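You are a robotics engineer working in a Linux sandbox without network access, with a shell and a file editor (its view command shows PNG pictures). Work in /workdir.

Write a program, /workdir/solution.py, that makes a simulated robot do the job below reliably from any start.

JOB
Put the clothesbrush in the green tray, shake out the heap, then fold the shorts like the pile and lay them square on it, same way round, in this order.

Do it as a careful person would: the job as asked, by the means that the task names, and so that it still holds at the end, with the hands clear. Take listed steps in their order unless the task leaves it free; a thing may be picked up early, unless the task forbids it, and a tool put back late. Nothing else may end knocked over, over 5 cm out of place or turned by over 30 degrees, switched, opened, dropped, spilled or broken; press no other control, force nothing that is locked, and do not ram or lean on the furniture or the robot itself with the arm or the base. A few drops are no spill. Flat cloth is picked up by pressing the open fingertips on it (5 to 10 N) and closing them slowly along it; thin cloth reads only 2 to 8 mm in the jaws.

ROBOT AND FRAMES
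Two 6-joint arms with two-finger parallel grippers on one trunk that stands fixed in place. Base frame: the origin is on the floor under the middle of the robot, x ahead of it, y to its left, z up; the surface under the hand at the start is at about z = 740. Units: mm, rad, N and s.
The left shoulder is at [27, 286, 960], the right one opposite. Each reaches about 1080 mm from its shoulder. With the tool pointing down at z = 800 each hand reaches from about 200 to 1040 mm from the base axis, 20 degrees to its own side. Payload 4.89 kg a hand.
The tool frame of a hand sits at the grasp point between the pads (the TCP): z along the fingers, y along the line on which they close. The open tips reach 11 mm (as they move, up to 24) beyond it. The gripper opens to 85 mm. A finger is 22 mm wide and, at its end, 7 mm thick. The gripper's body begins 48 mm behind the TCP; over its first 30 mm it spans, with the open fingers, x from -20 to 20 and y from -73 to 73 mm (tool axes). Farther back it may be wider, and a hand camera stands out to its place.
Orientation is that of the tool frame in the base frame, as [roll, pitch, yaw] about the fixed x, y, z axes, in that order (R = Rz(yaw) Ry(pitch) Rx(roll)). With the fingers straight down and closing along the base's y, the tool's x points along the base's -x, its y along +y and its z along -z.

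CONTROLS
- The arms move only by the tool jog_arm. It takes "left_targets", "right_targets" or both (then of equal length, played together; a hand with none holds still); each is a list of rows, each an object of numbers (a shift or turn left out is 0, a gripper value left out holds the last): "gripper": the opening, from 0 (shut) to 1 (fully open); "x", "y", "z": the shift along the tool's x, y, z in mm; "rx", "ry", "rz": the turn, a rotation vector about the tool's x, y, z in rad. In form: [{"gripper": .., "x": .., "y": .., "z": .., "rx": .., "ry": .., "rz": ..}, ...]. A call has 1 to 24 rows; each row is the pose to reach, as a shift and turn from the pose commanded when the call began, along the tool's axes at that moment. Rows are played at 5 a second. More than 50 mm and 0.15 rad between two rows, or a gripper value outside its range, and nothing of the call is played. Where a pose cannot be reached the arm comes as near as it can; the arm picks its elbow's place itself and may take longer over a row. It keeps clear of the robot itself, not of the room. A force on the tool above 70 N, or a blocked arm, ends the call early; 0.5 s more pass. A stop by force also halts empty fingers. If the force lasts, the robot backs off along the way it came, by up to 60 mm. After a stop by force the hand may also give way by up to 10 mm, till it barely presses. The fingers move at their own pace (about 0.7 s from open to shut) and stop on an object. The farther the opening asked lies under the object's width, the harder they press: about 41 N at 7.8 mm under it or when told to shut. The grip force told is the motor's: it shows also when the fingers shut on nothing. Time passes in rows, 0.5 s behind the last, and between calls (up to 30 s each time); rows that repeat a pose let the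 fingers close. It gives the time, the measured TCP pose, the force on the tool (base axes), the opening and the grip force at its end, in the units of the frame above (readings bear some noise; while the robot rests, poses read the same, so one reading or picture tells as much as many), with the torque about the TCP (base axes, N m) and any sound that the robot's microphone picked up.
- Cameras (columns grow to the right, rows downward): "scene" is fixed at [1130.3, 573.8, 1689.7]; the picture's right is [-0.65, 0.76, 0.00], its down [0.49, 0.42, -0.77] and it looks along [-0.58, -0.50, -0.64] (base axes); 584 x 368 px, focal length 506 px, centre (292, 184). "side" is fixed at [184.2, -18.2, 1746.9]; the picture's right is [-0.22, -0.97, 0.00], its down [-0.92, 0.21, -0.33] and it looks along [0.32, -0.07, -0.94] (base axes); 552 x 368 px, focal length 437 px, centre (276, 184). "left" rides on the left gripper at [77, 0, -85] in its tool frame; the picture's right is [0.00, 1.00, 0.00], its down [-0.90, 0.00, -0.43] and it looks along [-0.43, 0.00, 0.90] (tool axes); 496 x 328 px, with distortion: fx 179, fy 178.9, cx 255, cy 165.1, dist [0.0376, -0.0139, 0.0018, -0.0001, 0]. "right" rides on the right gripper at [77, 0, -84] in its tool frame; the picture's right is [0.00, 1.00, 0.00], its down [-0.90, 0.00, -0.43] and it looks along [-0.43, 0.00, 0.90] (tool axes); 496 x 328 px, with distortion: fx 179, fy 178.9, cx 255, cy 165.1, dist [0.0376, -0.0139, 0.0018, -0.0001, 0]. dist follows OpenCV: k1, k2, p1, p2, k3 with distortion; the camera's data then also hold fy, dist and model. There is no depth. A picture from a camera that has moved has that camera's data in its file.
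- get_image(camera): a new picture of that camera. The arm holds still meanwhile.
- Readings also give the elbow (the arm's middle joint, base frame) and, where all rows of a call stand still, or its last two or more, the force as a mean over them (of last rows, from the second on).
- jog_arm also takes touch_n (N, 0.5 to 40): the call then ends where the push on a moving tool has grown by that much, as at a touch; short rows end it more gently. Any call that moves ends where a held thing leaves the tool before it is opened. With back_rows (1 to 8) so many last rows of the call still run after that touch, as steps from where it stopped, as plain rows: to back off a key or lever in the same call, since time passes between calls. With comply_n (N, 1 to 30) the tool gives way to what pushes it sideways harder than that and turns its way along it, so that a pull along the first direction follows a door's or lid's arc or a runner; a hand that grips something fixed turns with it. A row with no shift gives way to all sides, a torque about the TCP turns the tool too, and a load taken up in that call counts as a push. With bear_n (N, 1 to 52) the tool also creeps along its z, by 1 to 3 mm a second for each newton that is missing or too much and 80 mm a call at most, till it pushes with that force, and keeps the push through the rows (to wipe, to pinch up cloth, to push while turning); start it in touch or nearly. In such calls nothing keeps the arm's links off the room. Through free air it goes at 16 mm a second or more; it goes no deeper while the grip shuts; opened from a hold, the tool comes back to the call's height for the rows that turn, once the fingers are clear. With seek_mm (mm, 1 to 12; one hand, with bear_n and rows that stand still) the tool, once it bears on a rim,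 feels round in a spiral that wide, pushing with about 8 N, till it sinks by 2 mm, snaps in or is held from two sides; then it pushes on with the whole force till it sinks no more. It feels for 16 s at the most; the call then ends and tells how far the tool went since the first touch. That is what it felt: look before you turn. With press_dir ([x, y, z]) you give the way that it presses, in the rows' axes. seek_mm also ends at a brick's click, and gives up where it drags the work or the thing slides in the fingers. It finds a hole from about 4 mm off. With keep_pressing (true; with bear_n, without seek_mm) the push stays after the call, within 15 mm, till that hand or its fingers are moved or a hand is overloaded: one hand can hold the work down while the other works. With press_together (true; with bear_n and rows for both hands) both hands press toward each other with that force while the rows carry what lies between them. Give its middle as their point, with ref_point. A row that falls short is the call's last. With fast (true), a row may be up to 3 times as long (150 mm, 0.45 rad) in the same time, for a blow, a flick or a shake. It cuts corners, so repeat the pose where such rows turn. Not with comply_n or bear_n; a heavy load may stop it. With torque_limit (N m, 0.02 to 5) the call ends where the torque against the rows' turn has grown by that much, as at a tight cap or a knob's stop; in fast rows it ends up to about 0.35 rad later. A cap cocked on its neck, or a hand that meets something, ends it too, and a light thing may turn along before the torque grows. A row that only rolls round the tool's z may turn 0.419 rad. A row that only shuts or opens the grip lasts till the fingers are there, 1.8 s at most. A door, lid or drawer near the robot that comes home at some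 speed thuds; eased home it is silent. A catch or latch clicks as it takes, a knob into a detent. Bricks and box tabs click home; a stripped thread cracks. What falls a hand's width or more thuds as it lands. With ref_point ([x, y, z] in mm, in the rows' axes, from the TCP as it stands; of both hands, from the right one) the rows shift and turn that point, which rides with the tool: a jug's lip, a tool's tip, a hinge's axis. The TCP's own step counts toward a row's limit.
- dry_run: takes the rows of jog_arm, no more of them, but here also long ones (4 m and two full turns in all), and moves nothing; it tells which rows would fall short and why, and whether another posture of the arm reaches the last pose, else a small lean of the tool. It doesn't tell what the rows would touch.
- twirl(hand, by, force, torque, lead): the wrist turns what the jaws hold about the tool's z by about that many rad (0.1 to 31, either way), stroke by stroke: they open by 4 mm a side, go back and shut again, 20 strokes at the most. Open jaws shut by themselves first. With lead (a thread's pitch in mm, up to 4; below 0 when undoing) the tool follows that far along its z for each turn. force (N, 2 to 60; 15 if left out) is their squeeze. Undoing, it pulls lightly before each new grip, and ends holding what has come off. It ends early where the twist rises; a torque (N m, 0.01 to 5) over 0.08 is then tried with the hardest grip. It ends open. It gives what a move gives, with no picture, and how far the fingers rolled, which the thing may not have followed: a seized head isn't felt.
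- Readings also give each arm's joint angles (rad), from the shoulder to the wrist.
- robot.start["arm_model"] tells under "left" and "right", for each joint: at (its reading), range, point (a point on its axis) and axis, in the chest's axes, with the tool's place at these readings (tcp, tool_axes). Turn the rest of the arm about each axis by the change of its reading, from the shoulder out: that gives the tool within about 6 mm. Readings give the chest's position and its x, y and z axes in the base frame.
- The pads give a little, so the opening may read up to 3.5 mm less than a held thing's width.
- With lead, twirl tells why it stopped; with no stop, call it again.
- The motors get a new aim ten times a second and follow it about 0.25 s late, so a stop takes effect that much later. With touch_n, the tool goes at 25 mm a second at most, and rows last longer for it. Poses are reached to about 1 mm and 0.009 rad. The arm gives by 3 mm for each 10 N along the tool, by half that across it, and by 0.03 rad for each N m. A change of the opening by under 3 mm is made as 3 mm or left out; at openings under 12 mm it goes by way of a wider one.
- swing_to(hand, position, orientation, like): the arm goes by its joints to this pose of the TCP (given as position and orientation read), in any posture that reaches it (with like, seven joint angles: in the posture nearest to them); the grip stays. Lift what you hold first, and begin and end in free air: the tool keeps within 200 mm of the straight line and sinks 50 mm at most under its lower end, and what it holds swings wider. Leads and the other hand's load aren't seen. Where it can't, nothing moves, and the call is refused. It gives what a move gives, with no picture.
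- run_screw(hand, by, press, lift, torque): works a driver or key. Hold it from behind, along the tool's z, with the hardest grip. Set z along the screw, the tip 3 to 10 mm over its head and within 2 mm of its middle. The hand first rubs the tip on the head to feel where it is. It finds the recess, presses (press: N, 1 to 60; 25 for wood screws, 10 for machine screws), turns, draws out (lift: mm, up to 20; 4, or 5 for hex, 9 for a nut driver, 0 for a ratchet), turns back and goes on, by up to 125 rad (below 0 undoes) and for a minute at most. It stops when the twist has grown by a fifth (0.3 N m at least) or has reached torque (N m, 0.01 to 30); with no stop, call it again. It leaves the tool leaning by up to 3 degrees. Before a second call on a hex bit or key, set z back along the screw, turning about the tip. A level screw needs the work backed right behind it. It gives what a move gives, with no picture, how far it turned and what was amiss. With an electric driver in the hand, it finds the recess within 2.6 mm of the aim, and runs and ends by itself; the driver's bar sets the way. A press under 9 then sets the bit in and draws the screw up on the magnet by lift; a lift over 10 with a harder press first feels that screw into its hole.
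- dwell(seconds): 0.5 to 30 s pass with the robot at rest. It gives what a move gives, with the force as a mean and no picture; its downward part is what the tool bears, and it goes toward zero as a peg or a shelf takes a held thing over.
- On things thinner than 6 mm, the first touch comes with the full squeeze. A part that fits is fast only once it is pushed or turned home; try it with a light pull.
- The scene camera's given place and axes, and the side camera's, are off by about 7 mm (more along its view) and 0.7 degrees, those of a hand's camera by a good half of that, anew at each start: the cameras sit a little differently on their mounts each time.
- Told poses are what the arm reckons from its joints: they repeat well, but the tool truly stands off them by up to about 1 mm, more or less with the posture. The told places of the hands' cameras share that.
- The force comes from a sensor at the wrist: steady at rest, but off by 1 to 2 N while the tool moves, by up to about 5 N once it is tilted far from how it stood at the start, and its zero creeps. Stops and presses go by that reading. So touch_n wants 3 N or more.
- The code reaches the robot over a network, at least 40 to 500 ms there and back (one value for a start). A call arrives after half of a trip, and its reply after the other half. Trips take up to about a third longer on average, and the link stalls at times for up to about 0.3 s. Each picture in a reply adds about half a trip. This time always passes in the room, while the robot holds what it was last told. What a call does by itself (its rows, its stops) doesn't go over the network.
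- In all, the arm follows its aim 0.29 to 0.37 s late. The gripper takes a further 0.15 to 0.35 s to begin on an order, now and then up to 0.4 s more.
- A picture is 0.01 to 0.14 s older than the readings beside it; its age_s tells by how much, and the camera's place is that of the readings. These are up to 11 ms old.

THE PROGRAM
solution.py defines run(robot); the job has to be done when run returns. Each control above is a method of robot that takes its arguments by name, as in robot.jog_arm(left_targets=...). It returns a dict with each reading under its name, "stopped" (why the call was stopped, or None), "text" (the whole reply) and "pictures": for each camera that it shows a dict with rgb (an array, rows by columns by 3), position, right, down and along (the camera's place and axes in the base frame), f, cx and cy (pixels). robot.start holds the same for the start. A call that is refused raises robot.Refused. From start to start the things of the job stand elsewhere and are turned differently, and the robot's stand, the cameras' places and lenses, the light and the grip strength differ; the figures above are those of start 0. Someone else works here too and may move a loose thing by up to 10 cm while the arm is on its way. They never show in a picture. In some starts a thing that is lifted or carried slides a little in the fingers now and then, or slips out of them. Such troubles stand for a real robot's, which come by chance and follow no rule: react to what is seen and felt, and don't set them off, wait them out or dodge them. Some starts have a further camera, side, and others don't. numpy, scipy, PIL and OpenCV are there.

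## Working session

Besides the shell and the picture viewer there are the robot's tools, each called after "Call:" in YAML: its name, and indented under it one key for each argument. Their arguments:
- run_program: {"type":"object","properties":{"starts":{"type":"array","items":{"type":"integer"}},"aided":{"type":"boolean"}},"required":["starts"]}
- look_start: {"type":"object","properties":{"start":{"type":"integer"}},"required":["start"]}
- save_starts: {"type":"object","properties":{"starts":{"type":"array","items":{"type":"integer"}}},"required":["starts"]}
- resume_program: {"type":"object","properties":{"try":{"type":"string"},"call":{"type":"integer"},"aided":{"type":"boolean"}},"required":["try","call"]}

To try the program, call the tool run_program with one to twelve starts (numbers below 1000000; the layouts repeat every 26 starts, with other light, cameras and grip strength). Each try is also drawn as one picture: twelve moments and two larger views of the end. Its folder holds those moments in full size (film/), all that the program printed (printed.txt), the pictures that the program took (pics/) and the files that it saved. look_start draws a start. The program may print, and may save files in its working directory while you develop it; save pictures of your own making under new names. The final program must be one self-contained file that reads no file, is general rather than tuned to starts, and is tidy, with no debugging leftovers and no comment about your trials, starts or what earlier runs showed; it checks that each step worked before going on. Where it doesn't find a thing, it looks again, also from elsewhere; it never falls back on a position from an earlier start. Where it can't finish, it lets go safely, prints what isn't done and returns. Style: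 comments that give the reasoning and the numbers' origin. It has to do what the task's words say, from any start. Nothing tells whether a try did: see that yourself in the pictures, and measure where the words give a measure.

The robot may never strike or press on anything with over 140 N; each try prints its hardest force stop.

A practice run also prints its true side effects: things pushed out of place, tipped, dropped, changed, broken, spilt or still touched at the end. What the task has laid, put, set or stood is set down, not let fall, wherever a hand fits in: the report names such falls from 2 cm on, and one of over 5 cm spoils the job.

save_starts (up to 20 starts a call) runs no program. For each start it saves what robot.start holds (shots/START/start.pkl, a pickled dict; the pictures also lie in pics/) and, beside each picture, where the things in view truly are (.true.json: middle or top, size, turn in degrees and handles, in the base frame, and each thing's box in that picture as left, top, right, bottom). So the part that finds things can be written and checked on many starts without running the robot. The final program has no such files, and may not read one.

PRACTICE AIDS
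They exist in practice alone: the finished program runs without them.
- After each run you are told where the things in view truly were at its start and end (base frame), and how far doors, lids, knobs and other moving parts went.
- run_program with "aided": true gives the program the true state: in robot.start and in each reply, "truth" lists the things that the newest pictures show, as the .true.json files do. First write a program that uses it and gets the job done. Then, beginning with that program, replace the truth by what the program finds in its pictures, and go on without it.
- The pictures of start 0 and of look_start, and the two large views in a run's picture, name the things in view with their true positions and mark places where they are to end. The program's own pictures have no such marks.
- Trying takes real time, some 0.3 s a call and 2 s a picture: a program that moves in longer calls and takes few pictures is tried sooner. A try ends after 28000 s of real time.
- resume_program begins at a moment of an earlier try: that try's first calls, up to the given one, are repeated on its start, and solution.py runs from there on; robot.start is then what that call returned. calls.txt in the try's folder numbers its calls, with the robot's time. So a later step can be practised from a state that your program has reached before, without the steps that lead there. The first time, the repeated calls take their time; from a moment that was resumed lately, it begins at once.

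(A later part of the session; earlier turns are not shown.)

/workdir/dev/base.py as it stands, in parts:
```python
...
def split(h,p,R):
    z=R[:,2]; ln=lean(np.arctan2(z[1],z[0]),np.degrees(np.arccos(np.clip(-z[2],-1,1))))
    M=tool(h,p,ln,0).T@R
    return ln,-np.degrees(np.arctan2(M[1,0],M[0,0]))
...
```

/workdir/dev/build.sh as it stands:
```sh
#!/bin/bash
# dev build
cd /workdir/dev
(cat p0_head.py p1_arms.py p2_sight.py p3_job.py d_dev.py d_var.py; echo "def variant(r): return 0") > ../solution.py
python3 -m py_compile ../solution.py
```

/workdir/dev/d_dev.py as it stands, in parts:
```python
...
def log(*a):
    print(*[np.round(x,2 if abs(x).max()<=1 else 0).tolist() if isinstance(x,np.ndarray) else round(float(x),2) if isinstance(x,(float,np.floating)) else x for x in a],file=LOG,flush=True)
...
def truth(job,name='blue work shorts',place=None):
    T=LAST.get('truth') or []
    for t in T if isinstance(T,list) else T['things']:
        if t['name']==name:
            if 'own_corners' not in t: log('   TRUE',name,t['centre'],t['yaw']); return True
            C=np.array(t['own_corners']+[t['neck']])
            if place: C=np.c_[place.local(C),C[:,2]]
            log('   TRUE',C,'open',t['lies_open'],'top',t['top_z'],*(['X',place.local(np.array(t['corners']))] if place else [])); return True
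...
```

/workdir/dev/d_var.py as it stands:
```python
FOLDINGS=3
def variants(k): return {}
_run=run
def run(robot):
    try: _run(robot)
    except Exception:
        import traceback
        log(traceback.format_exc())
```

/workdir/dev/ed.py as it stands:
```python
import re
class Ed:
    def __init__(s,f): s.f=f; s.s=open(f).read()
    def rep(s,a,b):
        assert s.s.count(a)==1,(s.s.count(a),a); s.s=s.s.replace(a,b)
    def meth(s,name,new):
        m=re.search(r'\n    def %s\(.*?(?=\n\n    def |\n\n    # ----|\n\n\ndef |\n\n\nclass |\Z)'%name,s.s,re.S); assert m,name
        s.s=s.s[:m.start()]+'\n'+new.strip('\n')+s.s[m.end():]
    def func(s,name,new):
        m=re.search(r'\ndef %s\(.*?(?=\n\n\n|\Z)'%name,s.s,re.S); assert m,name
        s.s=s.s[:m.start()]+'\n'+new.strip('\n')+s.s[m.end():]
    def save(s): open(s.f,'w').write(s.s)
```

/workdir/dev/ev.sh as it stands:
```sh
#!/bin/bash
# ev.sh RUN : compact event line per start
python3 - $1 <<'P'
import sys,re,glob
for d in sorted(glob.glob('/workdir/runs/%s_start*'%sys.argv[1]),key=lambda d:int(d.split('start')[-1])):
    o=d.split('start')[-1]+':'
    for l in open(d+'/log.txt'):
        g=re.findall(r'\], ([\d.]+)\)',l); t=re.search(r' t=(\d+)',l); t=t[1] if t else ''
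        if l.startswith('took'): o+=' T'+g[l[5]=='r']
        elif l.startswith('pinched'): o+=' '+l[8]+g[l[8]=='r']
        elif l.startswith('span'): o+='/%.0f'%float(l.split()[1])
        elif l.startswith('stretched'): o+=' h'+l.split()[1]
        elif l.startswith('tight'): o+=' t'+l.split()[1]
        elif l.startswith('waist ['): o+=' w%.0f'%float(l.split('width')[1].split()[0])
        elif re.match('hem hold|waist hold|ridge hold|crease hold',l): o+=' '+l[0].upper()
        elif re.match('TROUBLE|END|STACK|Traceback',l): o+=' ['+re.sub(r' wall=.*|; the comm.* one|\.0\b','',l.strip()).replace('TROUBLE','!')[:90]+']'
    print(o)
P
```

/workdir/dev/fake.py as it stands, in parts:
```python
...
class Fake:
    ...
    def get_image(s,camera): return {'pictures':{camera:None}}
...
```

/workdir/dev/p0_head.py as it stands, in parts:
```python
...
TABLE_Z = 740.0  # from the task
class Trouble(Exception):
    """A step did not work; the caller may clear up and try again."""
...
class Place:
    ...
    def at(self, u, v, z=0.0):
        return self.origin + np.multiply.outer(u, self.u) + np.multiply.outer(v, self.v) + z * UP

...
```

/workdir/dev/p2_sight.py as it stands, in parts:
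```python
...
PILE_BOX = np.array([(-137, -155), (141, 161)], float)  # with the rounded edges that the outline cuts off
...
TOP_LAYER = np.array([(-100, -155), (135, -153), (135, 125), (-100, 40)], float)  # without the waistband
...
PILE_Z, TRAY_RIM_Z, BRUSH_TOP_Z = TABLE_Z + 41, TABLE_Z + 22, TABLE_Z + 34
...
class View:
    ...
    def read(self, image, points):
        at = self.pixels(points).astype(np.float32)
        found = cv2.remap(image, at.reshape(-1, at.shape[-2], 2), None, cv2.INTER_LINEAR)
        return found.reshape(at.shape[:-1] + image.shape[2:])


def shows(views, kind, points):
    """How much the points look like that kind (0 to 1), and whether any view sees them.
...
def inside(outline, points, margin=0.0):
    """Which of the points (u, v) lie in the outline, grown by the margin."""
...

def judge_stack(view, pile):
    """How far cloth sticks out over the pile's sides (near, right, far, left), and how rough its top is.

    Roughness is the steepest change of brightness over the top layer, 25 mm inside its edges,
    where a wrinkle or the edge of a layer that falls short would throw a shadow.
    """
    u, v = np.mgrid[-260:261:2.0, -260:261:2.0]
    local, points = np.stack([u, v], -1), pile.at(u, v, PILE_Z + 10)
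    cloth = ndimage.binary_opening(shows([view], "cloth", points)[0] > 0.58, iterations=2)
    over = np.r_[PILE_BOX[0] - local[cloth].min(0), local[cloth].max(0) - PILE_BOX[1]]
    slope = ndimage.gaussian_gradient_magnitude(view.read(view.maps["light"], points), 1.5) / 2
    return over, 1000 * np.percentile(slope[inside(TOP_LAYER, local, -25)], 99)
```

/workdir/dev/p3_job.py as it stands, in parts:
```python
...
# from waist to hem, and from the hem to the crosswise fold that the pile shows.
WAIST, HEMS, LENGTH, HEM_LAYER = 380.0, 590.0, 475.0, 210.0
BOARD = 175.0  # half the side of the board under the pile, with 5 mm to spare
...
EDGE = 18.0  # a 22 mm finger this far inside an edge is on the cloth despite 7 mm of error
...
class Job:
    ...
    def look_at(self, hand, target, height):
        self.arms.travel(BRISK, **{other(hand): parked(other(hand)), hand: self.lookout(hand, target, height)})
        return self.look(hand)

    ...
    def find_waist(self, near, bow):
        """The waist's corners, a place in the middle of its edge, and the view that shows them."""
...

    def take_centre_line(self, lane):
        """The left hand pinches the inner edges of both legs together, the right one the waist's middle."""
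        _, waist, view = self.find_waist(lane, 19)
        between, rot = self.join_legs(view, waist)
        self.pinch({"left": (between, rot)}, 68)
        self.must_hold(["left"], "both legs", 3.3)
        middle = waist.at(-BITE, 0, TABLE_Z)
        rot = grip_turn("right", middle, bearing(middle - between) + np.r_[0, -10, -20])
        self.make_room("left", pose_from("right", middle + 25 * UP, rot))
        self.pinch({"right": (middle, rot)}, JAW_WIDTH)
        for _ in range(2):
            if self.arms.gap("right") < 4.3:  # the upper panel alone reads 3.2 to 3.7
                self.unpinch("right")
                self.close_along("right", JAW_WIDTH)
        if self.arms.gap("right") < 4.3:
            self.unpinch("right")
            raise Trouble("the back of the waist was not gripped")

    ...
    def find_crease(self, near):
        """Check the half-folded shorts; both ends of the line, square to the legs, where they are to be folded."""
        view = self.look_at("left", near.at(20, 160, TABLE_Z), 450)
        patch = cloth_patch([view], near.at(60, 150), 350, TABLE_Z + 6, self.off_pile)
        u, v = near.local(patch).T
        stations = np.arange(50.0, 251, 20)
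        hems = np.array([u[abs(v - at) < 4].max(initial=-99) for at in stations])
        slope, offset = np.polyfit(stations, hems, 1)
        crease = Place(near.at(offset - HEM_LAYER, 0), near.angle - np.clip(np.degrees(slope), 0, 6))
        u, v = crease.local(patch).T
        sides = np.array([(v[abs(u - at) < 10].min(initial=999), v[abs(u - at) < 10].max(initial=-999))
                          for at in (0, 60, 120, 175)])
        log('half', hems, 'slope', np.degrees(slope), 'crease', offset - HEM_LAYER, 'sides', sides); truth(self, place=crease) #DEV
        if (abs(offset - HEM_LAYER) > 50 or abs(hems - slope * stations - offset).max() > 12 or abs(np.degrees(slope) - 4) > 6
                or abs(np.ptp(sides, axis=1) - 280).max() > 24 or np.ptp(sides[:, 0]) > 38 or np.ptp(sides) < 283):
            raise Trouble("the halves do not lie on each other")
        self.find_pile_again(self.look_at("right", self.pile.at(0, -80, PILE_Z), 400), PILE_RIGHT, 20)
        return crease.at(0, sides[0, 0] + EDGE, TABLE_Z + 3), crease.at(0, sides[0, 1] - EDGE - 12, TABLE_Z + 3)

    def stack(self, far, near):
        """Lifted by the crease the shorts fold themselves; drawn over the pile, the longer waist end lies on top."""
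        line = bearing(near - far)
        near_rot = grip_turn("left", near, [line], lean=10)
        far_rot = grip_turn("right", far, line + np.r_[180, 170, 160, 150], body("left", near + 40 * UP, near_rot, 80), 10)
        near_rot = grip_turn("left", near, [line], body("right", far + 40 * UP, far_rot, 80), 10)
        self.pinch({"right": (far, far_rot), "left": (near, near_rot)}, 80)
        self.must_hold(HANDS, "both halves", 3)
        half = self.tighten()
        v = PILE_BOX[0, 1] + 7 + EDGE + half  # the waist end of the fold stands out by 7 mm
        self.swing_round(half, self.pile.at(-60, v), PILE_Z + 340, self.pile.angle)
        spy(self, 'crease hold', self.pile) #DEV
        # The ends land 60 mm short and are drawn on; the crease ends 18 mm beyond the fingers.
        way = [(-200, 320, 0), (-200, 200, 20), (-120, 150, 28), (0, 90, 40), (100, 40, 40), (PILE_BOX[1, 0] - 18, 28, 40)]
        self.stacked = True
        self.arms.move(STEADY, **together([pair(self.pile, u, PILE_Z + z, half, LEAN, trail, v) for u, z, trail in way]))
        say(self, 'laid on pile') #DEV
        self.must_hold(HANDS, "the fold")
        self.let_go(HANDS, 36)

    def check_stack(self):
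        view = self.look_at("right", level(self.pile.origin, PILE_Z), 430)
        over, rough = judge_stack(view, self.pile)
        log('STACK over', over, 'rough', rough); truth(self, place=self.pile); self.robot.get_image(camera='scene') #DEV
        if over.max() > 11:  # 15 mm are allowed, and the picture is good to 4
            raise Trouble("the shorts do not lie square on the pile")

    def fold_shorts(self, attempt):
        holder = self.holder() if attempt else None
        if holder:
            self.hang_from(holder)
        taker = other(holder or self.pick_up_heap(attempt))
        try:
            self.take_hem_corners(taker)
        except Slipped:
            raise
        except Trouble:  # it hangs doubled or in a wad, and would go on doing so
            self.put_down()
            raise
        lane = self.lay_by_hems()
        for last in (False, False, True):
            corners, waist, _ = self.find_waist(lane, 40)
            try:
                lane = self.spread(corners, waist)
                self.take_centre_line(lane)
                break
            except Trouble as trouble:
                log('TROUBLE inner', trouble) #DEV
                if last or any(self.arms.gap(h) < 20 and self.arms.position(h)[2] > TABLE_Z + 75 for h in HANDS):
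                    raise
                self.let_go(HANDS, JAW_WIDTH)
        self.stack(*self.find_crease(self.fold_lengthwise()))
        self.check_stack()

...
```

```bash
cd /workdir/dev; python3 - <<'P'
from ed import *
e=Ed('p2_sight.py')
e.func('judge_stack','''
def waist_shade(view, waist):
    """How much the brightness changes from the waist's edge inward, as the logarithm of a ratio.

    Averaged along the waist and smoothed, a seam leaves less than 0.14; the ridge over a
    lower panel that is rolled up leaves 0.2 and more.
    """
    light = view.read(view.maps["light"], waist.at(*np.mgrid[-110:-16:1.5, -110:111:5], TABLE_Z + 4))
    return np.ptp(ndimage.gaussian_filter1d(light.mean(1), 3))


def judge_stack(view, pile):
    """How far cloth sticks out over the pile's sides (near, right, far, left), and how rough its top is.

    Roughness is the steepest change of brightness over the top layer, 25 mm inside its edges,
    in thousandths per mm: a wrinkle or the edge of a layer that falls short throws a shadow.
    """
    u, v = np.mgrid[-260:261:2.0, -260:261:2.0]
    local, points = np.stack([u, v], -1), pile.at(u, v, PILE_Z + 10)
    cloth = ndimage.binary_opening(shows([view], "cloth", points)[0] > 0.58, iterations=2)
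    if not cloth.any():
        raise Trouble("the pile is not in view")
    over = np.r_[PILE_BOX[0] - local[cloth].min(0), local[cloth].max(0) - PILE_BOX[1]]
    slope = ndimage.gaussian_gradient_magnitude(view.read(view.maps["light"], points), 1.5) / 2
    return over, 1000 * np.percentile(slope[inside(TOP_LAYER, local, -25)], 99)
''')
e.s=e.s.rstrip('\n')+'\n'
e.save()
e=Ed('p3_job.py')
e.rep('475.0, 210.0','475.0, 204.0')
e.rep('np.ptp(sides[:, 0]) > 38','np.ptp(sides[:, 0]) > 48')
e.rep('''v = PILE_BOX[0, 1] + 7 + EDGE + half  # the waist end of the fold stands out by 7 mm''','''v = PILE_BOX[0, 1] + 5 + EDGE + half  # the waist end of the fold stands out by 5 mm''')
e.rep('''    def take_centre_line(self, lane):''','''    def take_centre_line(self, lane, picky):''')
e.rep('''        _, waist, view = self.find_waist(lane, 19)
''','''        _, waist, view = self.find_waist(lane, 19)
        log('shade', 100 * waist_shade(view, waist)) #DEV
        if picky and waist_shade(view, waist) > 0.16:
            raise Trouble("the back of the waist is rolled up")
''')
e.rep('self.take_centre_line(lane)','self.take_centre_line(lane, picky=not last)  # a shadow can pass for a ridge')
e.meth('check_stack','''
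    def check_stack(self):
        """Each side is judged from straight above it, where the height of the cloth does not matter."""
        (right, rough_right), (left, rough_left) = (
            judge_stack(self.look_at("right", self.pile.at(0, v, PILE_Z), 400), self.pile) for v in PILE_BOX[:, 1])
        over = [(right[0] + left[0]) / 2, right[1], (right[2] + left[2]) / 2, left[3]]
        log('STACK over', np.array(over), 'rough', rough_right, rough_left, right, left); truth(self, place=self.pile); self.robot.get_image(camera='scene') #DEV
        if max(over) > 11:  # 15 mm are allowed, and the pictures are good to 4
            raise Trouble("the shorts do not lie square on the pile")
        if min(rough_right, rough_left) > 32:  # flat cloth reads about 10, the rolled side seam up to 25
            raise Trouble("the shorts do not lie smooth")
''')
e.save()
P
echo 'FOLDINGS=4' > /tmp/x; sed -i 's/^FOLDINGS=3/FOLDINGS=4/' d_var.py; bash build.sh; cat fake.py | head -70
```

```text
"""Kinematic stand-in for the robot: draws flat polygons, to catch crashes and reach/clearance faults offline."""
import sys,pickle,json,glob,traceback,os
from stats import truth as true_of
os.makedirs('/tmp/fake',exist_ok=True)
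src=open('../solution.py').read()
TR={n:true_of(n) for n in range(26)}
os.chdir('/tmp/fake'); exec(src)
sys.path.insert(0,'/workdir/dev'); from kin import Chain
class Fake:
    class Refused(Exception): pass
    def __init__(s,n):
        s.start=pickle.load(open(f'/workdir/shots/{n}/start.pkl','rb')); s.now=dict(s.start); s.T=TR[n]; s.minroom=1e9; s.rowsn=0; s.low=1e9
        s.ch={h:Chain(s.start,h) for h in HANDS}; s.q={h:np.array(s.start[h+'_joint angles'])[s.ch[h].idx] for h in HANDS}; s.bad=[]
    def jog_arm(s,**k):
        n=dict(s.now); lim=(150,.45) if k.get('fast') else (50,.15); P={}
        for h in HANDS:
            if h+'_targets' not in k: continue
            p=np.array(n[h+'_position']); R=Rotation.from_euler('xyz',n[h+'_orientation']).as_matrix(); last=(np.zeros(3),Rotation.identity()); P[h]=[]
            assert 1<=len(k[h+'_targets'])<=24
            for r in k[h+'_targets']:
                d=np.array([r.get(c,0) for c in 'xyz']); w=Rotation.from_rotvec([r.get('r'+c,0) for c in 'xyz'])
                if np.linalg.norm(d-last[0])>lim[0] or (last[1].inv()*w).magnitude()>lim[1]: s.bad.append(('ROW',h,np.linalg.norm(d-last[0]).round(),round((last[1].inv()*w).magnitude(),2),(p+R@d).round()))
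                last=d,w
                if 'gripper' in r: n[h+'_finger_gap']=max(85*r['gripper'],5)
                s.q[h],e=s.ch[h].ik(p+R@d,R@w.as_matrix(),s.q[h])
                if e>.01: s.bad.append(('IK',h,(p+R@d).round(),np.degrees(s.q[h]).round(),round(e,3),[f.name for f in traceback.extract_stack()[-6:-3]]))
                P[h].append(body(h,p+R@d,R@w.as_matrix(),n[h+'_finger_gap']))
            n[h+'_position']=(p+R@d-(8*UP if 'bear_n' in k else 0)).tolist(); n[h+'_orientation']=Rotation.from_matrix(R@w.as_matrix()).as_euler('xyz').tolist()
            m=len(k[h+'_targets'])
        A=Arms(s); A.now=s.now
        for i in range(m):
            b=[P[h][i] if h in P else A.body(h) for h in HANDS]; r=room_between(*b)
            if r<s.minroom: s.minroom=r; s.where=[x[-1,:3].round() for x in b]
        n['t']+=.2*m+.8; n['stopped']=None; n['text']=''; s.now=n; return n
    def get_image(s,camera): return {'pictures':{camera:None}}
if __name__=='__main__':
  exec(open('/workdir/dev/fake_eyes.py').read())
  for n in map(int,sys.argv[1:]) if len(sys.argv)>1 else range(26):
    r=Fake(n); CUR['r']=r; CUR['n']=n; CUR['k']=0
    variant=lambda r:n
    try: run(r); e=''
    except Exception as x: e=traceback.format_exc().split('\n'); e=[l.strip()[-60:] for l in e if ', in ' in l][2:]+e[-2:]
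    print(n,'t=%.0f room=%.0f'%(r.now['t'],r.minroom),r.where,r.bad[:3],e)
```

```bash
cd /workdir/dev; cat fake_eyes.py; cat >> fake_eyes.py <<'P'
waist_shade=lambda *a: 0
P
timeout 550 python3 fake.py 0 2 6 12 18 23 2>&1 | head -20 | cut -c1-400
```

```text
CUR={}
X0={0:(300,400),1:(300,500),2:(450,350),3:(300,450),4:(350,350),5:(400,400),6:(400,500),7:(450,550),8:(300,550),9:(450,500),10:(450,350),11:(350,450),12:(300,400),13:(400,400),14:(300,350),15:(400,550),16:(400,350),17:(450,500),19:(300,400),20:(450,400),21:(350,450),22:(350,400),23:(400,400),24:(300,350),25:(300,500)}
HALF = np.array([(0, 0), (275, 0), (475, 30), (475, 300), (275, 272), (200, 265), (100, 225), (45, 195), (0, 195)], float) - (275, 0)
Job.look=lambda s,h:None
def find(views,kind,outline,z,near,*a):
    T=CUR['r'].T; t=T.get({'cloth':'folded blue shorts','tray':'green tray','brush':'clothesbrush'}[kind],{'centre':[860,-300],'yaw':130})
    if kind=='brush' and a[0]==150: t=dict(T.get('green tray',{'centre':[860,-300],'yaw':130})); t['yaw']-=90
    return Place(t['centre'],t['yaw']-(0 if kind=='brush' else 90)),.8
contrast=lambda *a:1
judge_stack=lambda *a:(np.zeros(4),0)
Job.leg_gap=lambda s,view,p:(p.at(0,0,TABLE_Z),5 if s.arms.position('left')[2]<900 else 40)
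Job.must_hold=lambda *a:None
def find_table(views,pile):
    if CUR['n']==18: return Place(pile.at(-180,0),42),520.
    x,y=X0[CUR['n']]; return Place([x,pile.origin[1]],0),y-pile.origin[1]
def cloth_patch(views,near,radius,z,allowed):
    import inspect; f=inspect.stack()[1]; job=f.frame.f_locals['self']; L=f.frame.f_locals
    def poly(place,o):
        g=place.at(*np.mgrid[-700:700:3,-700:700:3],z); return g[inside(np.array(o,float),place.local(g))]
    if f.function=='heap_tip': return poly(Place(job.strip(300),job.table.angle),[(-150,-100),(100,-100),(170,0),(100,100),(-150,100)])
    if f.function=='find_waist': return poly(L['near'],[(0,-187),(0,187),(-45,187),(-300,295),(-300,-295),(-45,-187)])
    return poly(L['near'],HALF)

def lowest_tip(views,place,depths,heights):
    if len(depths)>1: CUR['k']+=1
    rng=np.random.default_rng(CUR['n']*10+CUR['k']); k=CUR['k']-(len(depths)>1)
    return np.r_[HIGH[:2]+rng.uniform(-70,70,2),HIGH[2]-(rng.uniform(330,700) if k==0 else 710)]
_grip=Arms.grip
def grip(s,hands,w):
    _grip(s,hands,w)
    if w==25: s.now['right_finger_gap']=40
Arms.grip=grip
def log(*a):
    if os.environ.get('V') and isinstance(a[0],str) and a[0].startswith(os.environ['V']): print('  ',a[0],a[1:3] if not a[0].startswith('hem') else '')
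    if isinstance(a[0],str) and a[0].startswith('Traceback'): print([l.split(', in ')[1] for l in a[0].split('\n') if ', in ' in l][2:],a[0].split('\n')[-2])
    if isinstance(a[0],str) and a[0].startswith('TROUBLE'):
        import traceback; print('  ',a[:2],[l.split(', in ')[1] for l in traceback.format_exc().split('\n') if ', in ' in l][1:])
Job.caught=lambda *a:False
['keep_trying', 'tidy_brush', 'carry_brush', 'held_middle', 'shows'] AttributeError: 'NoneType' object has no attribute 'eye'
0 t=18 room=316 [array([ 541.,  232., 1114.]), array([ 680., -198., 1087.])] [] 
['keep_trying', 'tidy_brush', 'carry_brush', 'held_middle', 'shows'] AttributeError: 'NoneType' object has no attribute 'eye'
2 t=18 room=353 [array([ 559.,  286., 1292.]), array([ 670., -194., 1252.])] [] 
['keep_trying', 'tidy_brush', 'carry_brush', 'held_middle', 'shows'] AttributeError: 'NoneType' object has no attribute 'eye'
6 t=18 room=353 [array([ 559.,  287., 1292.]), array([ 670., -194., 1252.])] [] 
['keep_trying', 'tidy_brush', 'carry_brush', 'held_middle', 'shows'] AttributeError: 'NoneType' object has no attribute 'eye'
12 t=19 room=339 [array([ 355.,  509., 1172.]), array([ 442., -380.,  969.])] [] 
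['keep_trying', 'tidy_brush', 'carry_brush', 'held_middle', 'shows'] AttributeError: 'NoneType' object has no attribute 'eye'
18 t=18 room=348 [array([ 585.,  304., 1228.]), array([ 642., -184., 1206.])] [] 
['keep_trying', 'tidy_brush', 'carry_brush', 'held_middle', 'shows'] AttributeError: 'NoneType' object has no attribute 'eye'
23 t=19 room=353 [array([ 559.,  287., 1292.]), array([ 670., -194., 1252.])] [] 
```

```bash
cd /workdir/dev; echo 'held_middle=lambda *a: 0' >> fake_eyes.py
timeout 570 python3 fake.py 0 2 7 17 18 20 2>&1 | head -20 | cut -c1-400
```

```text
Done.
0 t=192 room=76 [array([ 725.,   -8., 1664.]), array([ 528.,   63., 1355.])] [] 
Done.
2 t=196 room=98 [array([ 725.,   -8., 1664.]), array([ 528.,   63., 1326.])] [] 
Done.
7 t=197 room=50 [array([541., 282., 769.]), array([763., 232., 760.])] [] 
Done.
17 t=194 room=42 [array([539., 244., 845.]), array([762., 156., 844.])] [] 
Done.
18 t=197 room=22 [array([434.,  14., 764.]), array([666., 102., 893.])] [] 
Done.
20 t=194 room=73 [array([ 725.,   -8., 1664.]), array([ 528.,   63., 1359.])] [] 
```

Call:
run_program:
  starts: [52,54,58,64,65,66,68,70,72,73,74,75]
  aided: true

```text
start 52: the program ran to its end; ended at 445 s after 250 calls; force stops 0; side effects: none; picture: runs/043_start52/film.png
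truly, at the start (base frame, mm): clothesbrush middle [715.0, -83.0, 757.0], turned 73.0 degrees; brush tray top [411.0, -414.0, 744.0], turned 93.0 degrees; blue work shorts middle [562.0, 197.0, 773.0], its own corners (two of the hem, then the upper outer ends) [[514.0, 176.0, 742.0], [627.0, 167.0, 741.0], [616.0, 162.0, 769.0], [571.0, 134.0, 742.0]], the middle of its top edge [655.0, 209.0, 788.0], 21% lying open; folded blue shorts middle [481.0, -135.0, 773.0], turned 90.0 degrees; folded blue shorts middle [490.0, -133.0, 757.0], turned 88.0 degrees; plywood board middle [478.0, -140.0, 744.0], turned 89.0 degrees; green tray middle [411.0, -414.0, 751.0], turned 93.0 degrees
truly, at the end (base frame, mm): clothesbrush middle [409.0, -423.0, 761.0], turned 3.0 degrees; brush tray top [411.0, -416.0, 744.0], turned 93.0 degrees; blue work shorts middle [486.0, -160.0, 791.0], its own corners (two of the hem, then the upper outer ends) [[409.0, 2.0, 794.0], [438.0, -1.0, 790.0], [341.0, -119.0, 810.0], [335.0, -127.0, 788.0]], the middle of its top edge [345.0, -290.0, 786.0], 31% lying open; green tray middle [411.0, -416.0, 751.0], turned 93.0 degrees
Done.

start 54: the program ran to its end; ended at 770 s after 364 calls; force stops 0; side effects: none; picture: runs/043_start54/film.png
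truly, at the start (base frame, mm): clothesbrush middle [863.0, -130.0, 757.0], turned 89.0 degrees; brush tray top [617.0, -463.0, 744.0], turned 87.0 degrees; blue work shorts middle [712.0, 147.0, 773.0], its own corners (two of the hem, then the upper outer ends) [[664.0, 126.0, 742.0], [777.0, 117.0, 741.0], [766.0, 112.0, 769.0], [721.0, 84.0, 742.0]], the middle of its top edge [805.0, 159.0, 788.0], 21% lying open; folded blue shorts middle [641.0, -182.0, 773.0], turned 88.0 degrees; folded blue shorts middle [649.0, -184.0, 757.0], turned 85.0 degrees; plywood board middle [637.0, -187.0, 744.0], turned 86.0 degrees; green tray middle [617.0, -463.0, 751.0], turned 87.0 degrees
truly, at the end (base frame, mm): clothesbrush middle [616.0, -466.0, 761.0], turned -2.0 degrees; brush tray top [617.0, -463.0, 744.0], turned 87.0 degrees; blue work shorts middle [649.0, -208.0, 790.0], its own corners (two of the hem, then the upper outer ends) [[617.0, -43.0, 782.0], [571.0, -35.0, 782.0], [506.0, -143.0, 792.0], [509.0, -166.0, 806.0]], the middle of its top edge [493.0, -330.0, 786.0], 31% lying open
Done.

start 58: the program ran to its end; ended at 362 s after 172 calls; force stops 0; side effects: none; picture: runs/043_start58/film.png
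truly, at the start (base frame, mm): clothesbrush middle [814.0, -39.0, 757.0], turned 83.0 degrees; brush tray top [543.0, -305.0, 744.0], turned 78.0 degrees; blue work shorts middle [677.0, 309.0, 773.0], its own corners (two of the hem, then the upper outer ends) [[686.0, 361.0, 741.0], [570.0, 356.0, 741.0], [555.0, 248.0, 743.0], [704.0, 221.0, 743.0]], the middle of its top edge [599.0, 292.0, 741.0], 18% lying open; folded blue shorts middle [597.0, -6.0, 773.0], turned 97.0 degrees; folded blue shorts middle [603.0, -8.0, 757.0], turned 94.0 degrees; green tray middle [543.0, -305.0, 751.0], turned 78.0 degrees; plywood board middle [593.0, -11.0, 744.0], turned 96.0 degrees
truly, at the end (base frame, mm): clothesbrush middle [544.0, -308.0, 761.0], turned -13.0 degrees; brush tray top [543.0, -305.0, 744.0], turned 78.0 degrees; blue work shorts middle [615.0, -25.0, 792.0], its own corners (two of the hem, then the upper outer ends) [[504.0, 138.0, 787.0], [519.0, 120.0, 782.0], [474.0, -12.0, 810.0], [465.0, -23.0, 798.0]], the middle of its top edge [507.0, -176.0, 793.0], 30% lying open
Done.

start 64: the program ran to its end; ended at 261 s after 134 calls; force stops 0; side effects: none; picture: runs/043_start64/film.png
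truly, at the start (base frame, mm): clothesbrush middle [713.0, -69.0, 757.0], turned 98.0 degrees; brush tray top [410.0, -426.0, 744.0], turned 89.0 degrees; blue work shorts middle [574.0, 222.0, 773.0], its own corners (two of the hem, then the upper outer ends) [[622.0, 244.0, 742.0], [509.0, 252.0, 741.0], [520.0, 258.0, 769.0], [566.0, 285.0, 742.0]], the middle of its top edge [481.0, 211.0, 788.0], 21% lying open; folded blue shorts middle [488.0, -133.0, 773.0], turned 95.0 degrees; folded blue shorts middle [495.0, -134.0, 757.0], turned 93.0 degrees; plywood board middle [484.0, -139.0, 744.0], turned 94.0 degrees; green tray middle [410.0, -426.0, 751.0], turned 89.0 degrees
truly, at the end (base frame, mm): clothesbrush middle [408.0, -429.0, 761.0], turned -1.0 degrees; brush tray top [410.0, -426.0, 744.0], turned 89.0 degrees; blue work shorts middle [495.0, -140.0, 790.0], its own corners (two of the hem, then the upper outer ends) [[405.0, 21.0, 797.0], [420.0, 17.0, 778.0], [355.0, -117.0, 802.0], [346.0, -98.0, 790.0]], the middle of its top edge [361.0, -271.0, 784.0], 31% lying open; green tray middle [410.0, -426.0, 751.0], turned 89.0 degrees
Done.

start 65: the program ran to its end; ended at 247 s after 126 calls; force stops 0; side effects: none; picture: runs/043_start65/film.png
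truly, at the start (base frame, mm): clothesbrush middle [813.0, -80.0, 757.0], turned 92.0 degrees; brush tray top [539.0, -405.0, 744.0], turned 99.0 degrees; blue work shorts middle [662.0, 197.0, 773.0], its own corners (two of the hem, then the upper outer ends) [[614.0, 176.0, 742.0], [727.0, 167.0, 741.0], [716.0, 162.0, 769.0], [671.0, 134.0, 742.0]], the middle of its top edge [755.0, 209.0, 788.0], 21% lying open; folded blue shorts middle [587.0, -140.0, 773.0], turned 91.0 degrees; folded blue shorts middle [595.0, -137.0, 757.0], turned 89.0 degrees; plywood board middle [583.0, -145.0, 744.0], turned 90.0 degrees; green tray middle [539.0, -405.0, 751.0], turned 99.0 degrees
truly, at the end (base frame, mm): clothesbrush middle [537.0, -403.0, 761.0], turned 9.0 degrees; brush tray top [539.0, -405.0, 744.0], turned 99.0 degrees; blue work shorts middle [604.0, -152.0, 790.0], its own corners (two of the hem, then the upper outer ends) [[519.0, 16.0, 798.0], [529.0, 14.0, 782.0], [464.0, -119.0, 811.0], [455.0, -118.0, 791.0]], the middle of its top edge [473.0, -296.0, 790.0], 30% lying open
Done.

start 66: the program ran to its end; ended at 271 s after 127 calls; force stops 0; side effects: none; picture: runs/043_start66/film.png
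truly, at the start (base frame, mm): clothesbrush middle [712.0, -119.0, 757.0], turned 95.0 degrees; brush tray top [447.0, -485.0, 744.0], turned 76.0 degrees; blue work shorts middle [577.0, 159.0, 773.0], its own corners (two of the hem, then the upper outer ends) [[586.0, 211.0, 741.0], [469.0, 206.0, 741.0], [455.0, 98.0, 743.0], [604.0, 71.0, 743.0]], the middle of its top edge [499.0, 143.0, 741.0], 18% lying open; folded blue shorts middle [493.0, -197.0, 773.0], turned 87.0 degrees; folded blue shorts middle [502.0, -200.0, 757.0], turned 84.0 degrees; plywood board middle [489.0, -203.0, 744.0], turned 86.0 degrees; green tray middle [447.0, -485.0, 751.0], turned 76.0 degrees
truly, at the end (base frame, mm): clothesbrush middle [446.0, -483.0, 761.0], turned -14.0 degrees; brush tray top [447.0, -485.0, 744.0], turned 76.0 degrees; blue work shorts middle [503.0, -214.0, 791.0], its own corners (two of the hem, then the upper outer ends) [[451.0, -39.0, 784.0], [434.0, -41.0, 797.0], [351.0, -175.0, 790.0], [368.0, -162.0, 809.0]], the middle of its top edge [355.0, -342.0, 804.0], 31% lying open; green tray middle [447.0, -485.0, 751.0], turned 76.0 degrees
Done.

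start 68: the program ran to its end; ended at 312 s after 154 calls; force stops 0; side effects: none; picture: runs/043_start68/film.png
truly, at the start (base frame, mm): clothesbrush middle [816.0, -139.0, 757.0], turned 100.0 degrees; brush tray top [539.0, -495.0, 744.0], turned 78.0 degrees; blue work shorts middle [662.0, 147.0, 773.0], its own corners (two of the hem, then the upper outer ends) [[614.0, 126.0, 742.0], [727.0, 117.0, 741.0], [716.0, 112.0, 769.0], [671.0, 84.0, 742.0]], the middle of its top edge [755.0, 159.0, 788.0], 21% lying open; folded blue shorts middle [589.0, -196.0, 773.0], turned 94.0 degrees; folded blue shorts middle [596.0, -196.0, 757.0], turned 91.0 degrees; plywood board middle [585.0, -201.0, 744.0], turned 93.0 degrees; green tray middle [539.0, -495.0, 751.0], turned 78.0 degrees
truly, at the end (base frame, mm): clothesbrush middle [538.0, -492.0, 761.0], turned -12.0 degrees; brush tray top [539.0, -495.0, 744.0], turned 78.0 degrees; blue work shorts middle [603.0, -217.0, 791.0], its own corners (two of the hem, then the upper outer ends) [[504.0, -52.0, 790.0], [534.0, -57.0, 782.0], [463.0, -181.0, 811.0], [457.0, -178.0, 791.0]], the middle of its top edge [465.0, -347.0, 785.0], 30% lying open
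Done.

start 70: the program ran to its end; ended at 992 s after 469 calls; force stops 0; side effects: none; picture: runs/043_start70/film.png
truly, at the start (base frame, mm): clothesbrush middle [836.0, 109.0, 757.0], turned 124.0 degrees; brush tray top [898.0, -299.0, 744.0], turned 113.0 degrees; blue work shorts middle [531.0, 209.0, 773.0], its own corners (two of the hem, then the upper outer ends) [[550.0, 259.0, 742.0], [464.0, 185.0, 741.0], [468.0, 196.0, 769.0], [481.0, 248.0, 742.0]], the middle of its top edge [474.0, 136.0, 788.0], 21% lying open; folded blue shorts middle [695.0, -79.0, 773.0], turned 132.0 degrees; folded blue shorts middle [703.0, -75.0, 757.0], turned 130.0 degrees; plywood board middle [695.0, -86.0, 744.0], turned 131.0 degrees; green tray middle [898.0, -299.0, 751.0], turned 113.0 degrees
truly, at the end (base frame, mm): clothesbrush middle [893.0, -303.0, 761.0], turned -157.0 degrees; brush tray top [898.0, -299.0, 744.0], turned 113.0 degrees; blue work shorts middle [551.0, 101.0, 762.0], its own corners (two of the hem, then the upper outer ends) [[274.0, 155.0, 742.0], [275.0, 161.0, 759.0], [673.0, -108.0, 793.0], [684.0, -73.0, 786.0]], the middle of its top edge [794.0, 26.0, 786.0], 48% lying open
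Not done: the shorts do not lie neatly folded on the pile (the halves do not lie on each other).

start 72: the program ran to its end; ended at 331 s after 197 calls; force stops 0; side effects: none; picture: runs/043_start72/film.png
truly, at the start (base frame, mm): clothesbrush middle [858.0, -106.0, 757.0], turned 95.0 degrees; brush tray top [638.0, -457.0, 744.0], turned 127.0 degrees; blue work shorts middle [709.0, 211.0, 773.0], its own corners (two of the hem, then the upper outer ends) [[700.0, 158.0, 741.0], [817.0, 163.0, 741.0], [831.0, 272.0, 743.0], [682.0, 299.0, 743.0]], the middle of its top edge [787.0, 227.0, 741.0], 18% lying open; folded blue shorts middle [641.0, -118.0, 773.0], turned 89.0 degrees; folded blue shorts middle [650.0, -118.0, 757.0], turned 87.0 degrees; plywood board middle [637.0, -123.0, 744.0], turned 88.0 degrees; green tray middle [638.0, -457.0, 751.0], turned 127.0 degrees
truly, at the end (base frame, mm): clothesbrush middle [625.0, -464.0, 761.0], turned 37.0 degrees; brush tray top [638.0, -457.0, 744.0], turned 127.0 degrees; blue work shorts middle [650.0, -147.0, 791.0], its own corners (two of the hem, then the upper outer ends) [[576.0, 18.0, 802.0], [590.0, 26.0, 784.0], [511.0, -98.0, 806.0], [496.0, -113.0, 789.0]], the middle of its top edge [510.0, -264.0, 798.0], 30% lying open
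Done.

start 73: the program ran to its end; ended at 262 s after 125 calls; force stops 0; side effects: none; picture: runs/043_start73/film.png
truly, at the start (base frame, mm): clothesbrush middle [754.0, -10.0, 757.0], turned 93.0 degrees; brush tray top [456.0, -361.0, 744.0], turned 90.0 degrees; blue work shorts middle [609.0, 261.0, 773.0], its own corners (two of the hem, then the upper outer ends) [[600.0, 208.0, 741.0], [717.0, 213.0, 741.0], [731.0, 322.0, 743.0], [582.0, 349.0, 743.0]], the middle of its top edge [687.0, 277.0, 741.0], 18% lying open; folded blue shorts middle [530.0, -98.0, 773.0], turned 90.0 degrees; folded blue shorts middle [538.0, -97.0, 757.0], turned 87.0 degrees; plywood board middle [526.0, -104.0, 744.0], turned 89.0 degrees; green tray middle [456.0, -361.0, 751.0], turned 90.0 degrees
truly, at the end (base frame, mm): clothesbrush middle [455.0, -362.0, 761.0], turned -1.0 degrees; brush tray top [456.0, -361.0, 744.0], turned 90.0 degrees; blue work shorts middle [536.0, -108.0, 790.0], its own corners (two of the hem, then the upper outer ends) [[463.0, 51.0, 778.0], [449.0, 60.0, 783.0], [393.0, -46.0, 791.0], [401.0, -79.0, 810.0]], the middle of its top edge [389.0, -235.0, 784.0], 31% lying open
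Done.

start 74: the program ran to its end; ended at 289 s after 135 calls; force stops 0; side effects: none; picture: runs/043_start74/film.png
truly, at the start (base frame, mm): clothesbrush middle [768.0, -105.0, 757.0], turned 90.0 degrees; brush tray top [539.0, -402.0, 744.0], turned 72.0 degrees; blue work shorts middle [612.0, 197.0, 773.0], its own corners (two of the hem, then the upper outer ends) [[564.0, 176.0, 742.0], [677.0, 167.0, 741.0], [666.0, 162.0, 769.0], [621.0, 134.0, 742.0]], the middle of its top edge [705.0, 209.0, 788.0], 21% lying open; folded blue shorts middle [547.0, -120.0, 773.0], turned 85.0 degrees; folded blue shorts middle [554.0, -126.0, 757.0], turned 82.0 degrees; plywood board middle [542.0, -125.0, 744.0], turned 84.0 degrees; green tray middle [539.0, -402.0, 751.0], turned 72.0 degrees
truly, at the end (base frame, mm): clothesbrush middle [535.0, -400.0, 761.0], turned -18.0 degrees; brush tray top [539.0, -402.0, 744.0], turned 72.0 degrees; blue work shorts middle [553.0, -138.0, 791.0], its own corners (two of the hem, then the upper outer ends) [[475.0, 24.0, 794.0], [512.0, 37.0, 789.0], [408.0, -93.0, 807.0], [403.0, -93.0, 787.0]], the middle of its top edge [404.0, -267.0, 794.0], 31% lying open
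Done.

start 75: the program ran to its end; ended at 624 s after 286 calls; force stops 0; side effects: none; picture: runs/043_start75/film.png
truly, at the start (base frame, mm): clothesbrush middle [830.0, -101.0, 757.0], turned 94.0 degrees; brush tray top [555.0, -402.0, 744.0], turned 65.0 degrees; blue work shorts middle [659.0, 211.0, 773.0], its own corners (two of the hem, then the upper outer ends) [[650.0, 158.0, 741.0], [767.0, 163.0, 741.0], [781.0, 272.0, 743.0], [632.0, 299.0, 743.0]], the middle of its top edge [737.0, 227.0, 741.0], 18% lying open; folded blue shorts middle [588.0, -109.0, 773.0], turned 90.0 degrees; folded blue shorts middle [596.0, -108.0, 757.0], turned 87.0 degrees; plywood board middle [584.0, -114.0, 744.0], turned 89.0 degrees; green tray middle [555.0, -402.0, 751.0], turned 65.0 degrees
truly, at the end (base frame, mm): clothesbrush middle [556.0, -402.0, 761.0], turned -25.0 degrees; brush tray top [555.0, -402.0, 744.0], turned 65.0 degrees; blue work shorts middle [602.0, -117.0, 791.0], its own corners (two of the hem, then the upper outer ends) [[514.0, 42.0, 790.0], [541.0, 50.0, 782.0], [460.0, -86.0, 800.0], [448.0, -71.0, 793.0]], the middle of its top edge [460.0, -245.0, 788.0], 30% lying open
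Done.
```

```bash
cd /workdir/dev; bash ev.sh 043 | sed -E 's/ rough ([0-9]+)[.0-9]* ([0-9]+)[.0-9]* [^]]*\][^]]*\]?\]?/ r\1,\2]/g' | cut -c1-1500
cat > fin.py <<'P'
import sys,re,glob,numpy as np
# true final outline against the true pile (from the dev log)
for d in sorted(glob.glob('../runs/%s_start*'%sys.argv[1]),key=lambda d:int(d.split('start')[-1])):
    L=open(d+'/log.txt').read().split('\n')
    for i,l in enumerate(L):
        if l.startswith('pile again') and L[i+1].startswith('   TRUE folded'): t=[float(a) for a in re.findall(r'-?\d+\.?\d*',L[i+1])]
        if l.startswith('pile again'):
            n=[float(a) for a in re.findall(r'-?\d+\.?\d*',l)]
            if n[4]>.7 or np.hypot(n[0]-p[0],n[1]-p[1])>20: p=n
        if l.startswith('STACK') and 'TRUE' in L[i+1]:
            A,B=[np.array(eval(x)) for x in re.findall(r'\[\[.*?\]\]',L[i+1])]; P=np.r_[A[:,:2],B]
            R=lambda a:np.array([[np.cos(np.radians(a)),np.sin(np.radians(a))],[-np.sin(np.radians(a)),np.cos(np.radians(a))]])
            W=P@R(p[3])+p[:2]; Q=(W-t[:2])@R(t[3]-90).T
            over=np.r_[-139-Q[:,0].min(),-158.5-Q[:,1].min(),Q[:,0].max()-139,Q[:,1].max()-158.5]
            print(d.split('start')[-1],'true over',over.round().astype(int),'size',(np.ptp(Q,axis=0)-[278,317]).round().astype(int),'seen',re.search(r'\[.*?\]',l)[0].replace('.0',''),'top',re.search(r'top (\d+)',L[i+1])[1],'neck',Q[4].round(), L[i+2][:30])
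P
python3 fin.py 043; python3 fin.py 041; S=n C=4 H=290 python3 pick.py 043 52,54,58,64,65,66,68,72,73,74,75,70 S
```

```text
52: l8.3 [! stopped in row 4 (left hand): the held thing left the tool t=48] l8.3 T0.0 T0.0 T0.0 T1.6/546 T3.9/676 H w168 [! the waist does not lie open t=187] l3.9 T3.1/570 T0.0 T0.0 T2.1/670 H w379 l3.9 r8.3 h170 W w367 l29.6 l4.4 r6.0 t2 R r8.1 l8.8 t1 C [STACK over [6, 7, -8, -9] r12,9] [END None t=440]
54: l7.6 [! stopped in row 4 (left hand): the held thing left the tool t=48] l7.6 T2.9/564 T2.9/677 H w376 l4.9 r3.2 h170 W w350 l42.5 [! inner the legs do not come together] w352 l3.6 r3.6 h169 W w342 l68.8 [! inner the legs do not come together] w343 l3.2 r4.9 h163 W w334 l67.1 l24.8 [! inner the legs do not come together] [! the legs do not come together t=309] l3.6 T2.0/580 T3.2/702 H w373 l7.9 r4.0 h170 W w360 l24.5 l4.9 r8.8 t1 R r7.2 l7.9 t1 C [STACK over [4, 17, -3, -11] r15,14] [! the shorts do not lie square on the pile t=539] l2.3 T2.3/617 T2.3/688 H w370 l4.0 r7.9 h170 W w361 l30.4 l4.3 r5.6 t1 R r8.8 l10.1 t1 C [STACK over [0, 3, -6, -7] r9,12] [END None t=764]
58: [! stopped in row 6 (right hand): the held thing left the tool t=22] l7.6 [! stopped in row 7 (left hand): the held thing left the tool t=71] l7.1 [! stopped in row 8 (left hand): the held thing left the tool t=105] l8.4 T2.7/486 T2.3/643 T2.3/679 H w367 l4.8 r4.0 h170 W w350 l22.5 l7.6 r8.0 t1 R r9.7 l12.0 t1 C [STACK over [-3, 11, 5, -11] r9,9] [END None t=356]
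64: l8.7 T2.5/580 T0.0 T2.5/651 H w373 l4.4 r8.4 h170 W w369 l35.1 l4.8 r6.5 t3 R r8.0 l6.8 t2 C [STACK over [0, 1, -5, 9] r11,5] [END None t=256]
65: l2.8 T2.4/548 T2.4/663 H w363 l2.8 r5.9 h169 W w357 l31.5 l5.2 r5.6 t2 R r8.8 l8.8 t2 C [STACK over [-3, 1, -2, -1] r11,11] [END None t=242]
66: l7.1 T2.8/559 T2.4/683 H w371 l4.1 r4.3 h170 W w357 l40.5 l5.6 r9.2 t3 R r11.2 l7.6 t2 C [STACK over [1, 1, -3, -5] r10,21] [END None t=265]
68: l8.8 [! stopped in row 4 (left hand): the held thing left the tool t=45] l7.1 [! stopped in row 4 (left hand): the held thing left the tool t=69] l8.8 [! stopped in row 4 (left hand): the held thing left the tool t=92] l6.5 T2.4/497 T2.7/665 H w369 l7.1 r15.3 h170 W w358 l22.8 l4.8 r7.1 t3 R r8.2 l6.8 t2 C [STACK over [-3, 1, 5, -9] r11,12] [END None t=306]
70: [! stopped in row 9 (right hand): the held thing left the tool t=23] [! the brush does not lie in the tray t=60] l2.9 T2.4/557 T3.1/683 H w362 l7.2 r7.2 h169 W w345 [! inner the waist does not lie open] w345 l4.0 r4.0 h161 W w334 l55.6 l5.5 r5.2 t1 R r4.0 l6.8 t2 C [STACK over [0, 23, 12, -9] r14,21] [! the shorts do not lie square on the pile t=361] l7.6 T2.4/615 T2.9/680 H w364 l7.6 r7.6 h169 W w348 l50.9 l4.8 r5.2 t1 R r5.5 l7.2 t2 C [STACK over [10, 29, 10, -9] r11,17] [! the shorts do not lie square on the pile t=593] l2.4 T2.9/610 T1.9/690 H w323 l5.2 r1.9 [! inner the right hand does not hold the waist's corner] w313 l4.8 r3.6 h169 W w358 [! inner the legs do not lie side by side] w359 l4.0 r5.2 h170 W w369 [! inner the legs do not lie side by side] [! the legs do not lie side by side t=787] l8.4 T2.4/589 T3.1/683 H w357 l4.0 r6.8 h169 W w352 l43.2 l3.6 r5.5 t1 R [! the halves do not lie on each other t=984] [END the halves do not lie on each other t=984]
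72: l3.5 T2.8/337 T2.8/689 H w406 [! the waist does not lie open t=115] l9.2 T0.0 T2.5/581 T3.2/678 H w375 l4.0 r3.5 h170 W w359 l23.5 l8.0 r6.5 t1 R r8.0 l8.0 t2 C [STACK over [3, 9, -3, -11] r11,11] [END None t=326]
73: l6.5 T2.4/329 T2.4/676 H w369 l7.3 r4.1 h170 W w360 l35.6 l4.3 r6.5 t3 R r6.8 l8.9 t2 C [STACK over [0, 3, -12, -3] r15,9] [END None t=257]
74: l8.5 [! stopped in row 4 (left hand): the held thing left the tool t=50] l3.7 T3.0/524 T3.0/656 H w367 l5.2 r4.1 h169 W w361 l58.1 l10.4 r5.5 t2 R r6.7 l10.0 t2 C [STACK over [0, 7, -8, -7] r9,21] [END None t=283]
75: [! stopped in row 5 (right hand): the held thing left the tool t=23] l4.7 T2.5/342 T2.9/663 H w378 l3.6 r2.9 h171 W w367 l20.5 l70.6 l69.5 l72.4 [! inner the legs do not come together] w369 l6.5 r2.9 h170 W w367 l42.5 l4.3 r7.6 t3 R [! the halves do not lie on each other t=331] l0.0 [! the left hand does not hold the heap t=356] l0.0 [! the left hand does not hold the heap t=378] l2.2 T2.5/516 T2.5/677 H w369 l4.0 r4.0 h169 W w360 l35.6 l3.6 r5.0 t2 R r4.3 l7.6 t1 C [STACK over [-1, 1, 2, -7] r12,13] [END None t=616]
52 true over [  8   3 -17 -22] size [ -9 -20] seen [6, 7, -8, -9] top 817 neck [-137. -156.] END None t=440 wall=2840 ('l',
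54 true over [  7  14 -14 -22] size [-7 -8] seen [4, 17, -3, -11] top 817 neck [-133. -141.] TROUBLE the shorts do not lie 
54 true over [  3   6 -12 -18] size [ -9 -12] seen [0, 3, -6, -7] top 812 neck [-142. -159.] END None t=764 wall=4555 ('l',
58 true over [-6  5 -2 -6] size [-7  0] seen [-3, 11, 5, -11] top 818 neck [-110. -159.] END None t=356 wall=2366 ('l',
64 true over [  0 -22 -15   3] size [-15 -19] seen [0, 1, -5, 9] top 812 neck [-139. -127.] END None t=256 wall=2009 ('l',
65 true over [-7 -4 -3 -2] size [-10  -6] seen [-3, 1, -2, -1] top 817 neck [-116. -155.] END None t=242 wall=1931 ('l',
66 true over [ 5 -1 -3 -4] size [ 2 -5] seen [1, 1, -3, -5] top 818 neck [-131. -153.] END None t=265 wall=2042 ('l',
68 true over [-4  0  2 -8] size [-2 -8] seen [-3, 1, 5, -9] top 820 neck [-135. -142.] END None t=306 wall=2361 ('l',
70 true over [ -2  20   1 -31] size [ -1 -10] seen [0, 23, 12, -9] top 823 neck [-110. -156.] TROUBLE the shorts do not lie 
70 true over [ 13  25  -2 -19] size [10  7] seen [10, 29, 10, -9] top 815 neck [-126. -171.] TROUBLE the shorts do not lie 
72 true over [  6  -1  -4 -16] size [  2 -18] seen [3, 9, -3, -11] top 815 neck [-128. -149.] END None t=326 wall=2519 ('l',
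73 true over [  3 -13 -17   2] size [-14 -11] seen [0, 3, -12, -3] top 818 neck [-142. -137.] END None t=257 wall=1935 ('l',
74 true over [ 10   3 -14  -5] size [-3 -3] seen [0, 7, -8, -7] top 813 neck [-130. -161.] END None t=283 wall=1958 ('l',
75 true over [  1 -14  -9   0] size [ -8 -14] seen [-1, 1, 2, -7] top 820 neck [-128. -137.] END None t=616 wall=3892 ('l',
29 true over [ -9  -4  -4 -10] size [-13 -14] seen [-1, 3, -1, -15] top 819 neck [-130. -144.] END None t=241 wall=1218 ('l',
35 true over [-10  -7  -6  12] size [-16   6] seen [-1, -3, -5, 5] top 816 neck [-128. -152.] END None t=329 wall=1593 ('l',
43 true over [-16  -1  -5  -8] size [-21  -9] seen [-1, 1, 3, -11] top 821 neck [-120. -146.] END None t=233 wall=1242 ('l',
45 true over [ -5 -19  -1   5] size [ -6 -14] seen [-1, -5, -1, 5] top 822 neck [-132. -138.] END None t=238 wall=1210 ('l',
51 true over [  1  -1  -5 -12] size [ -5 -13] seen [1, -1, -7, -13] top 819 neck [-140. -152.] END None t=275 wall=1321 ('l',
56 true over [-4 -6 -4 11] size [-9  5] seen [-3, -5, -5, -3] top 814 neck [-118. -152.] END None t=276 wall=1295 ('l',
167 true over [-11   9 -15   6] size [-25  15] seen [-1, 19, -11, -7] top 828 neck [ -75. -144.] TROUBLE the shorts do not lie 
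```

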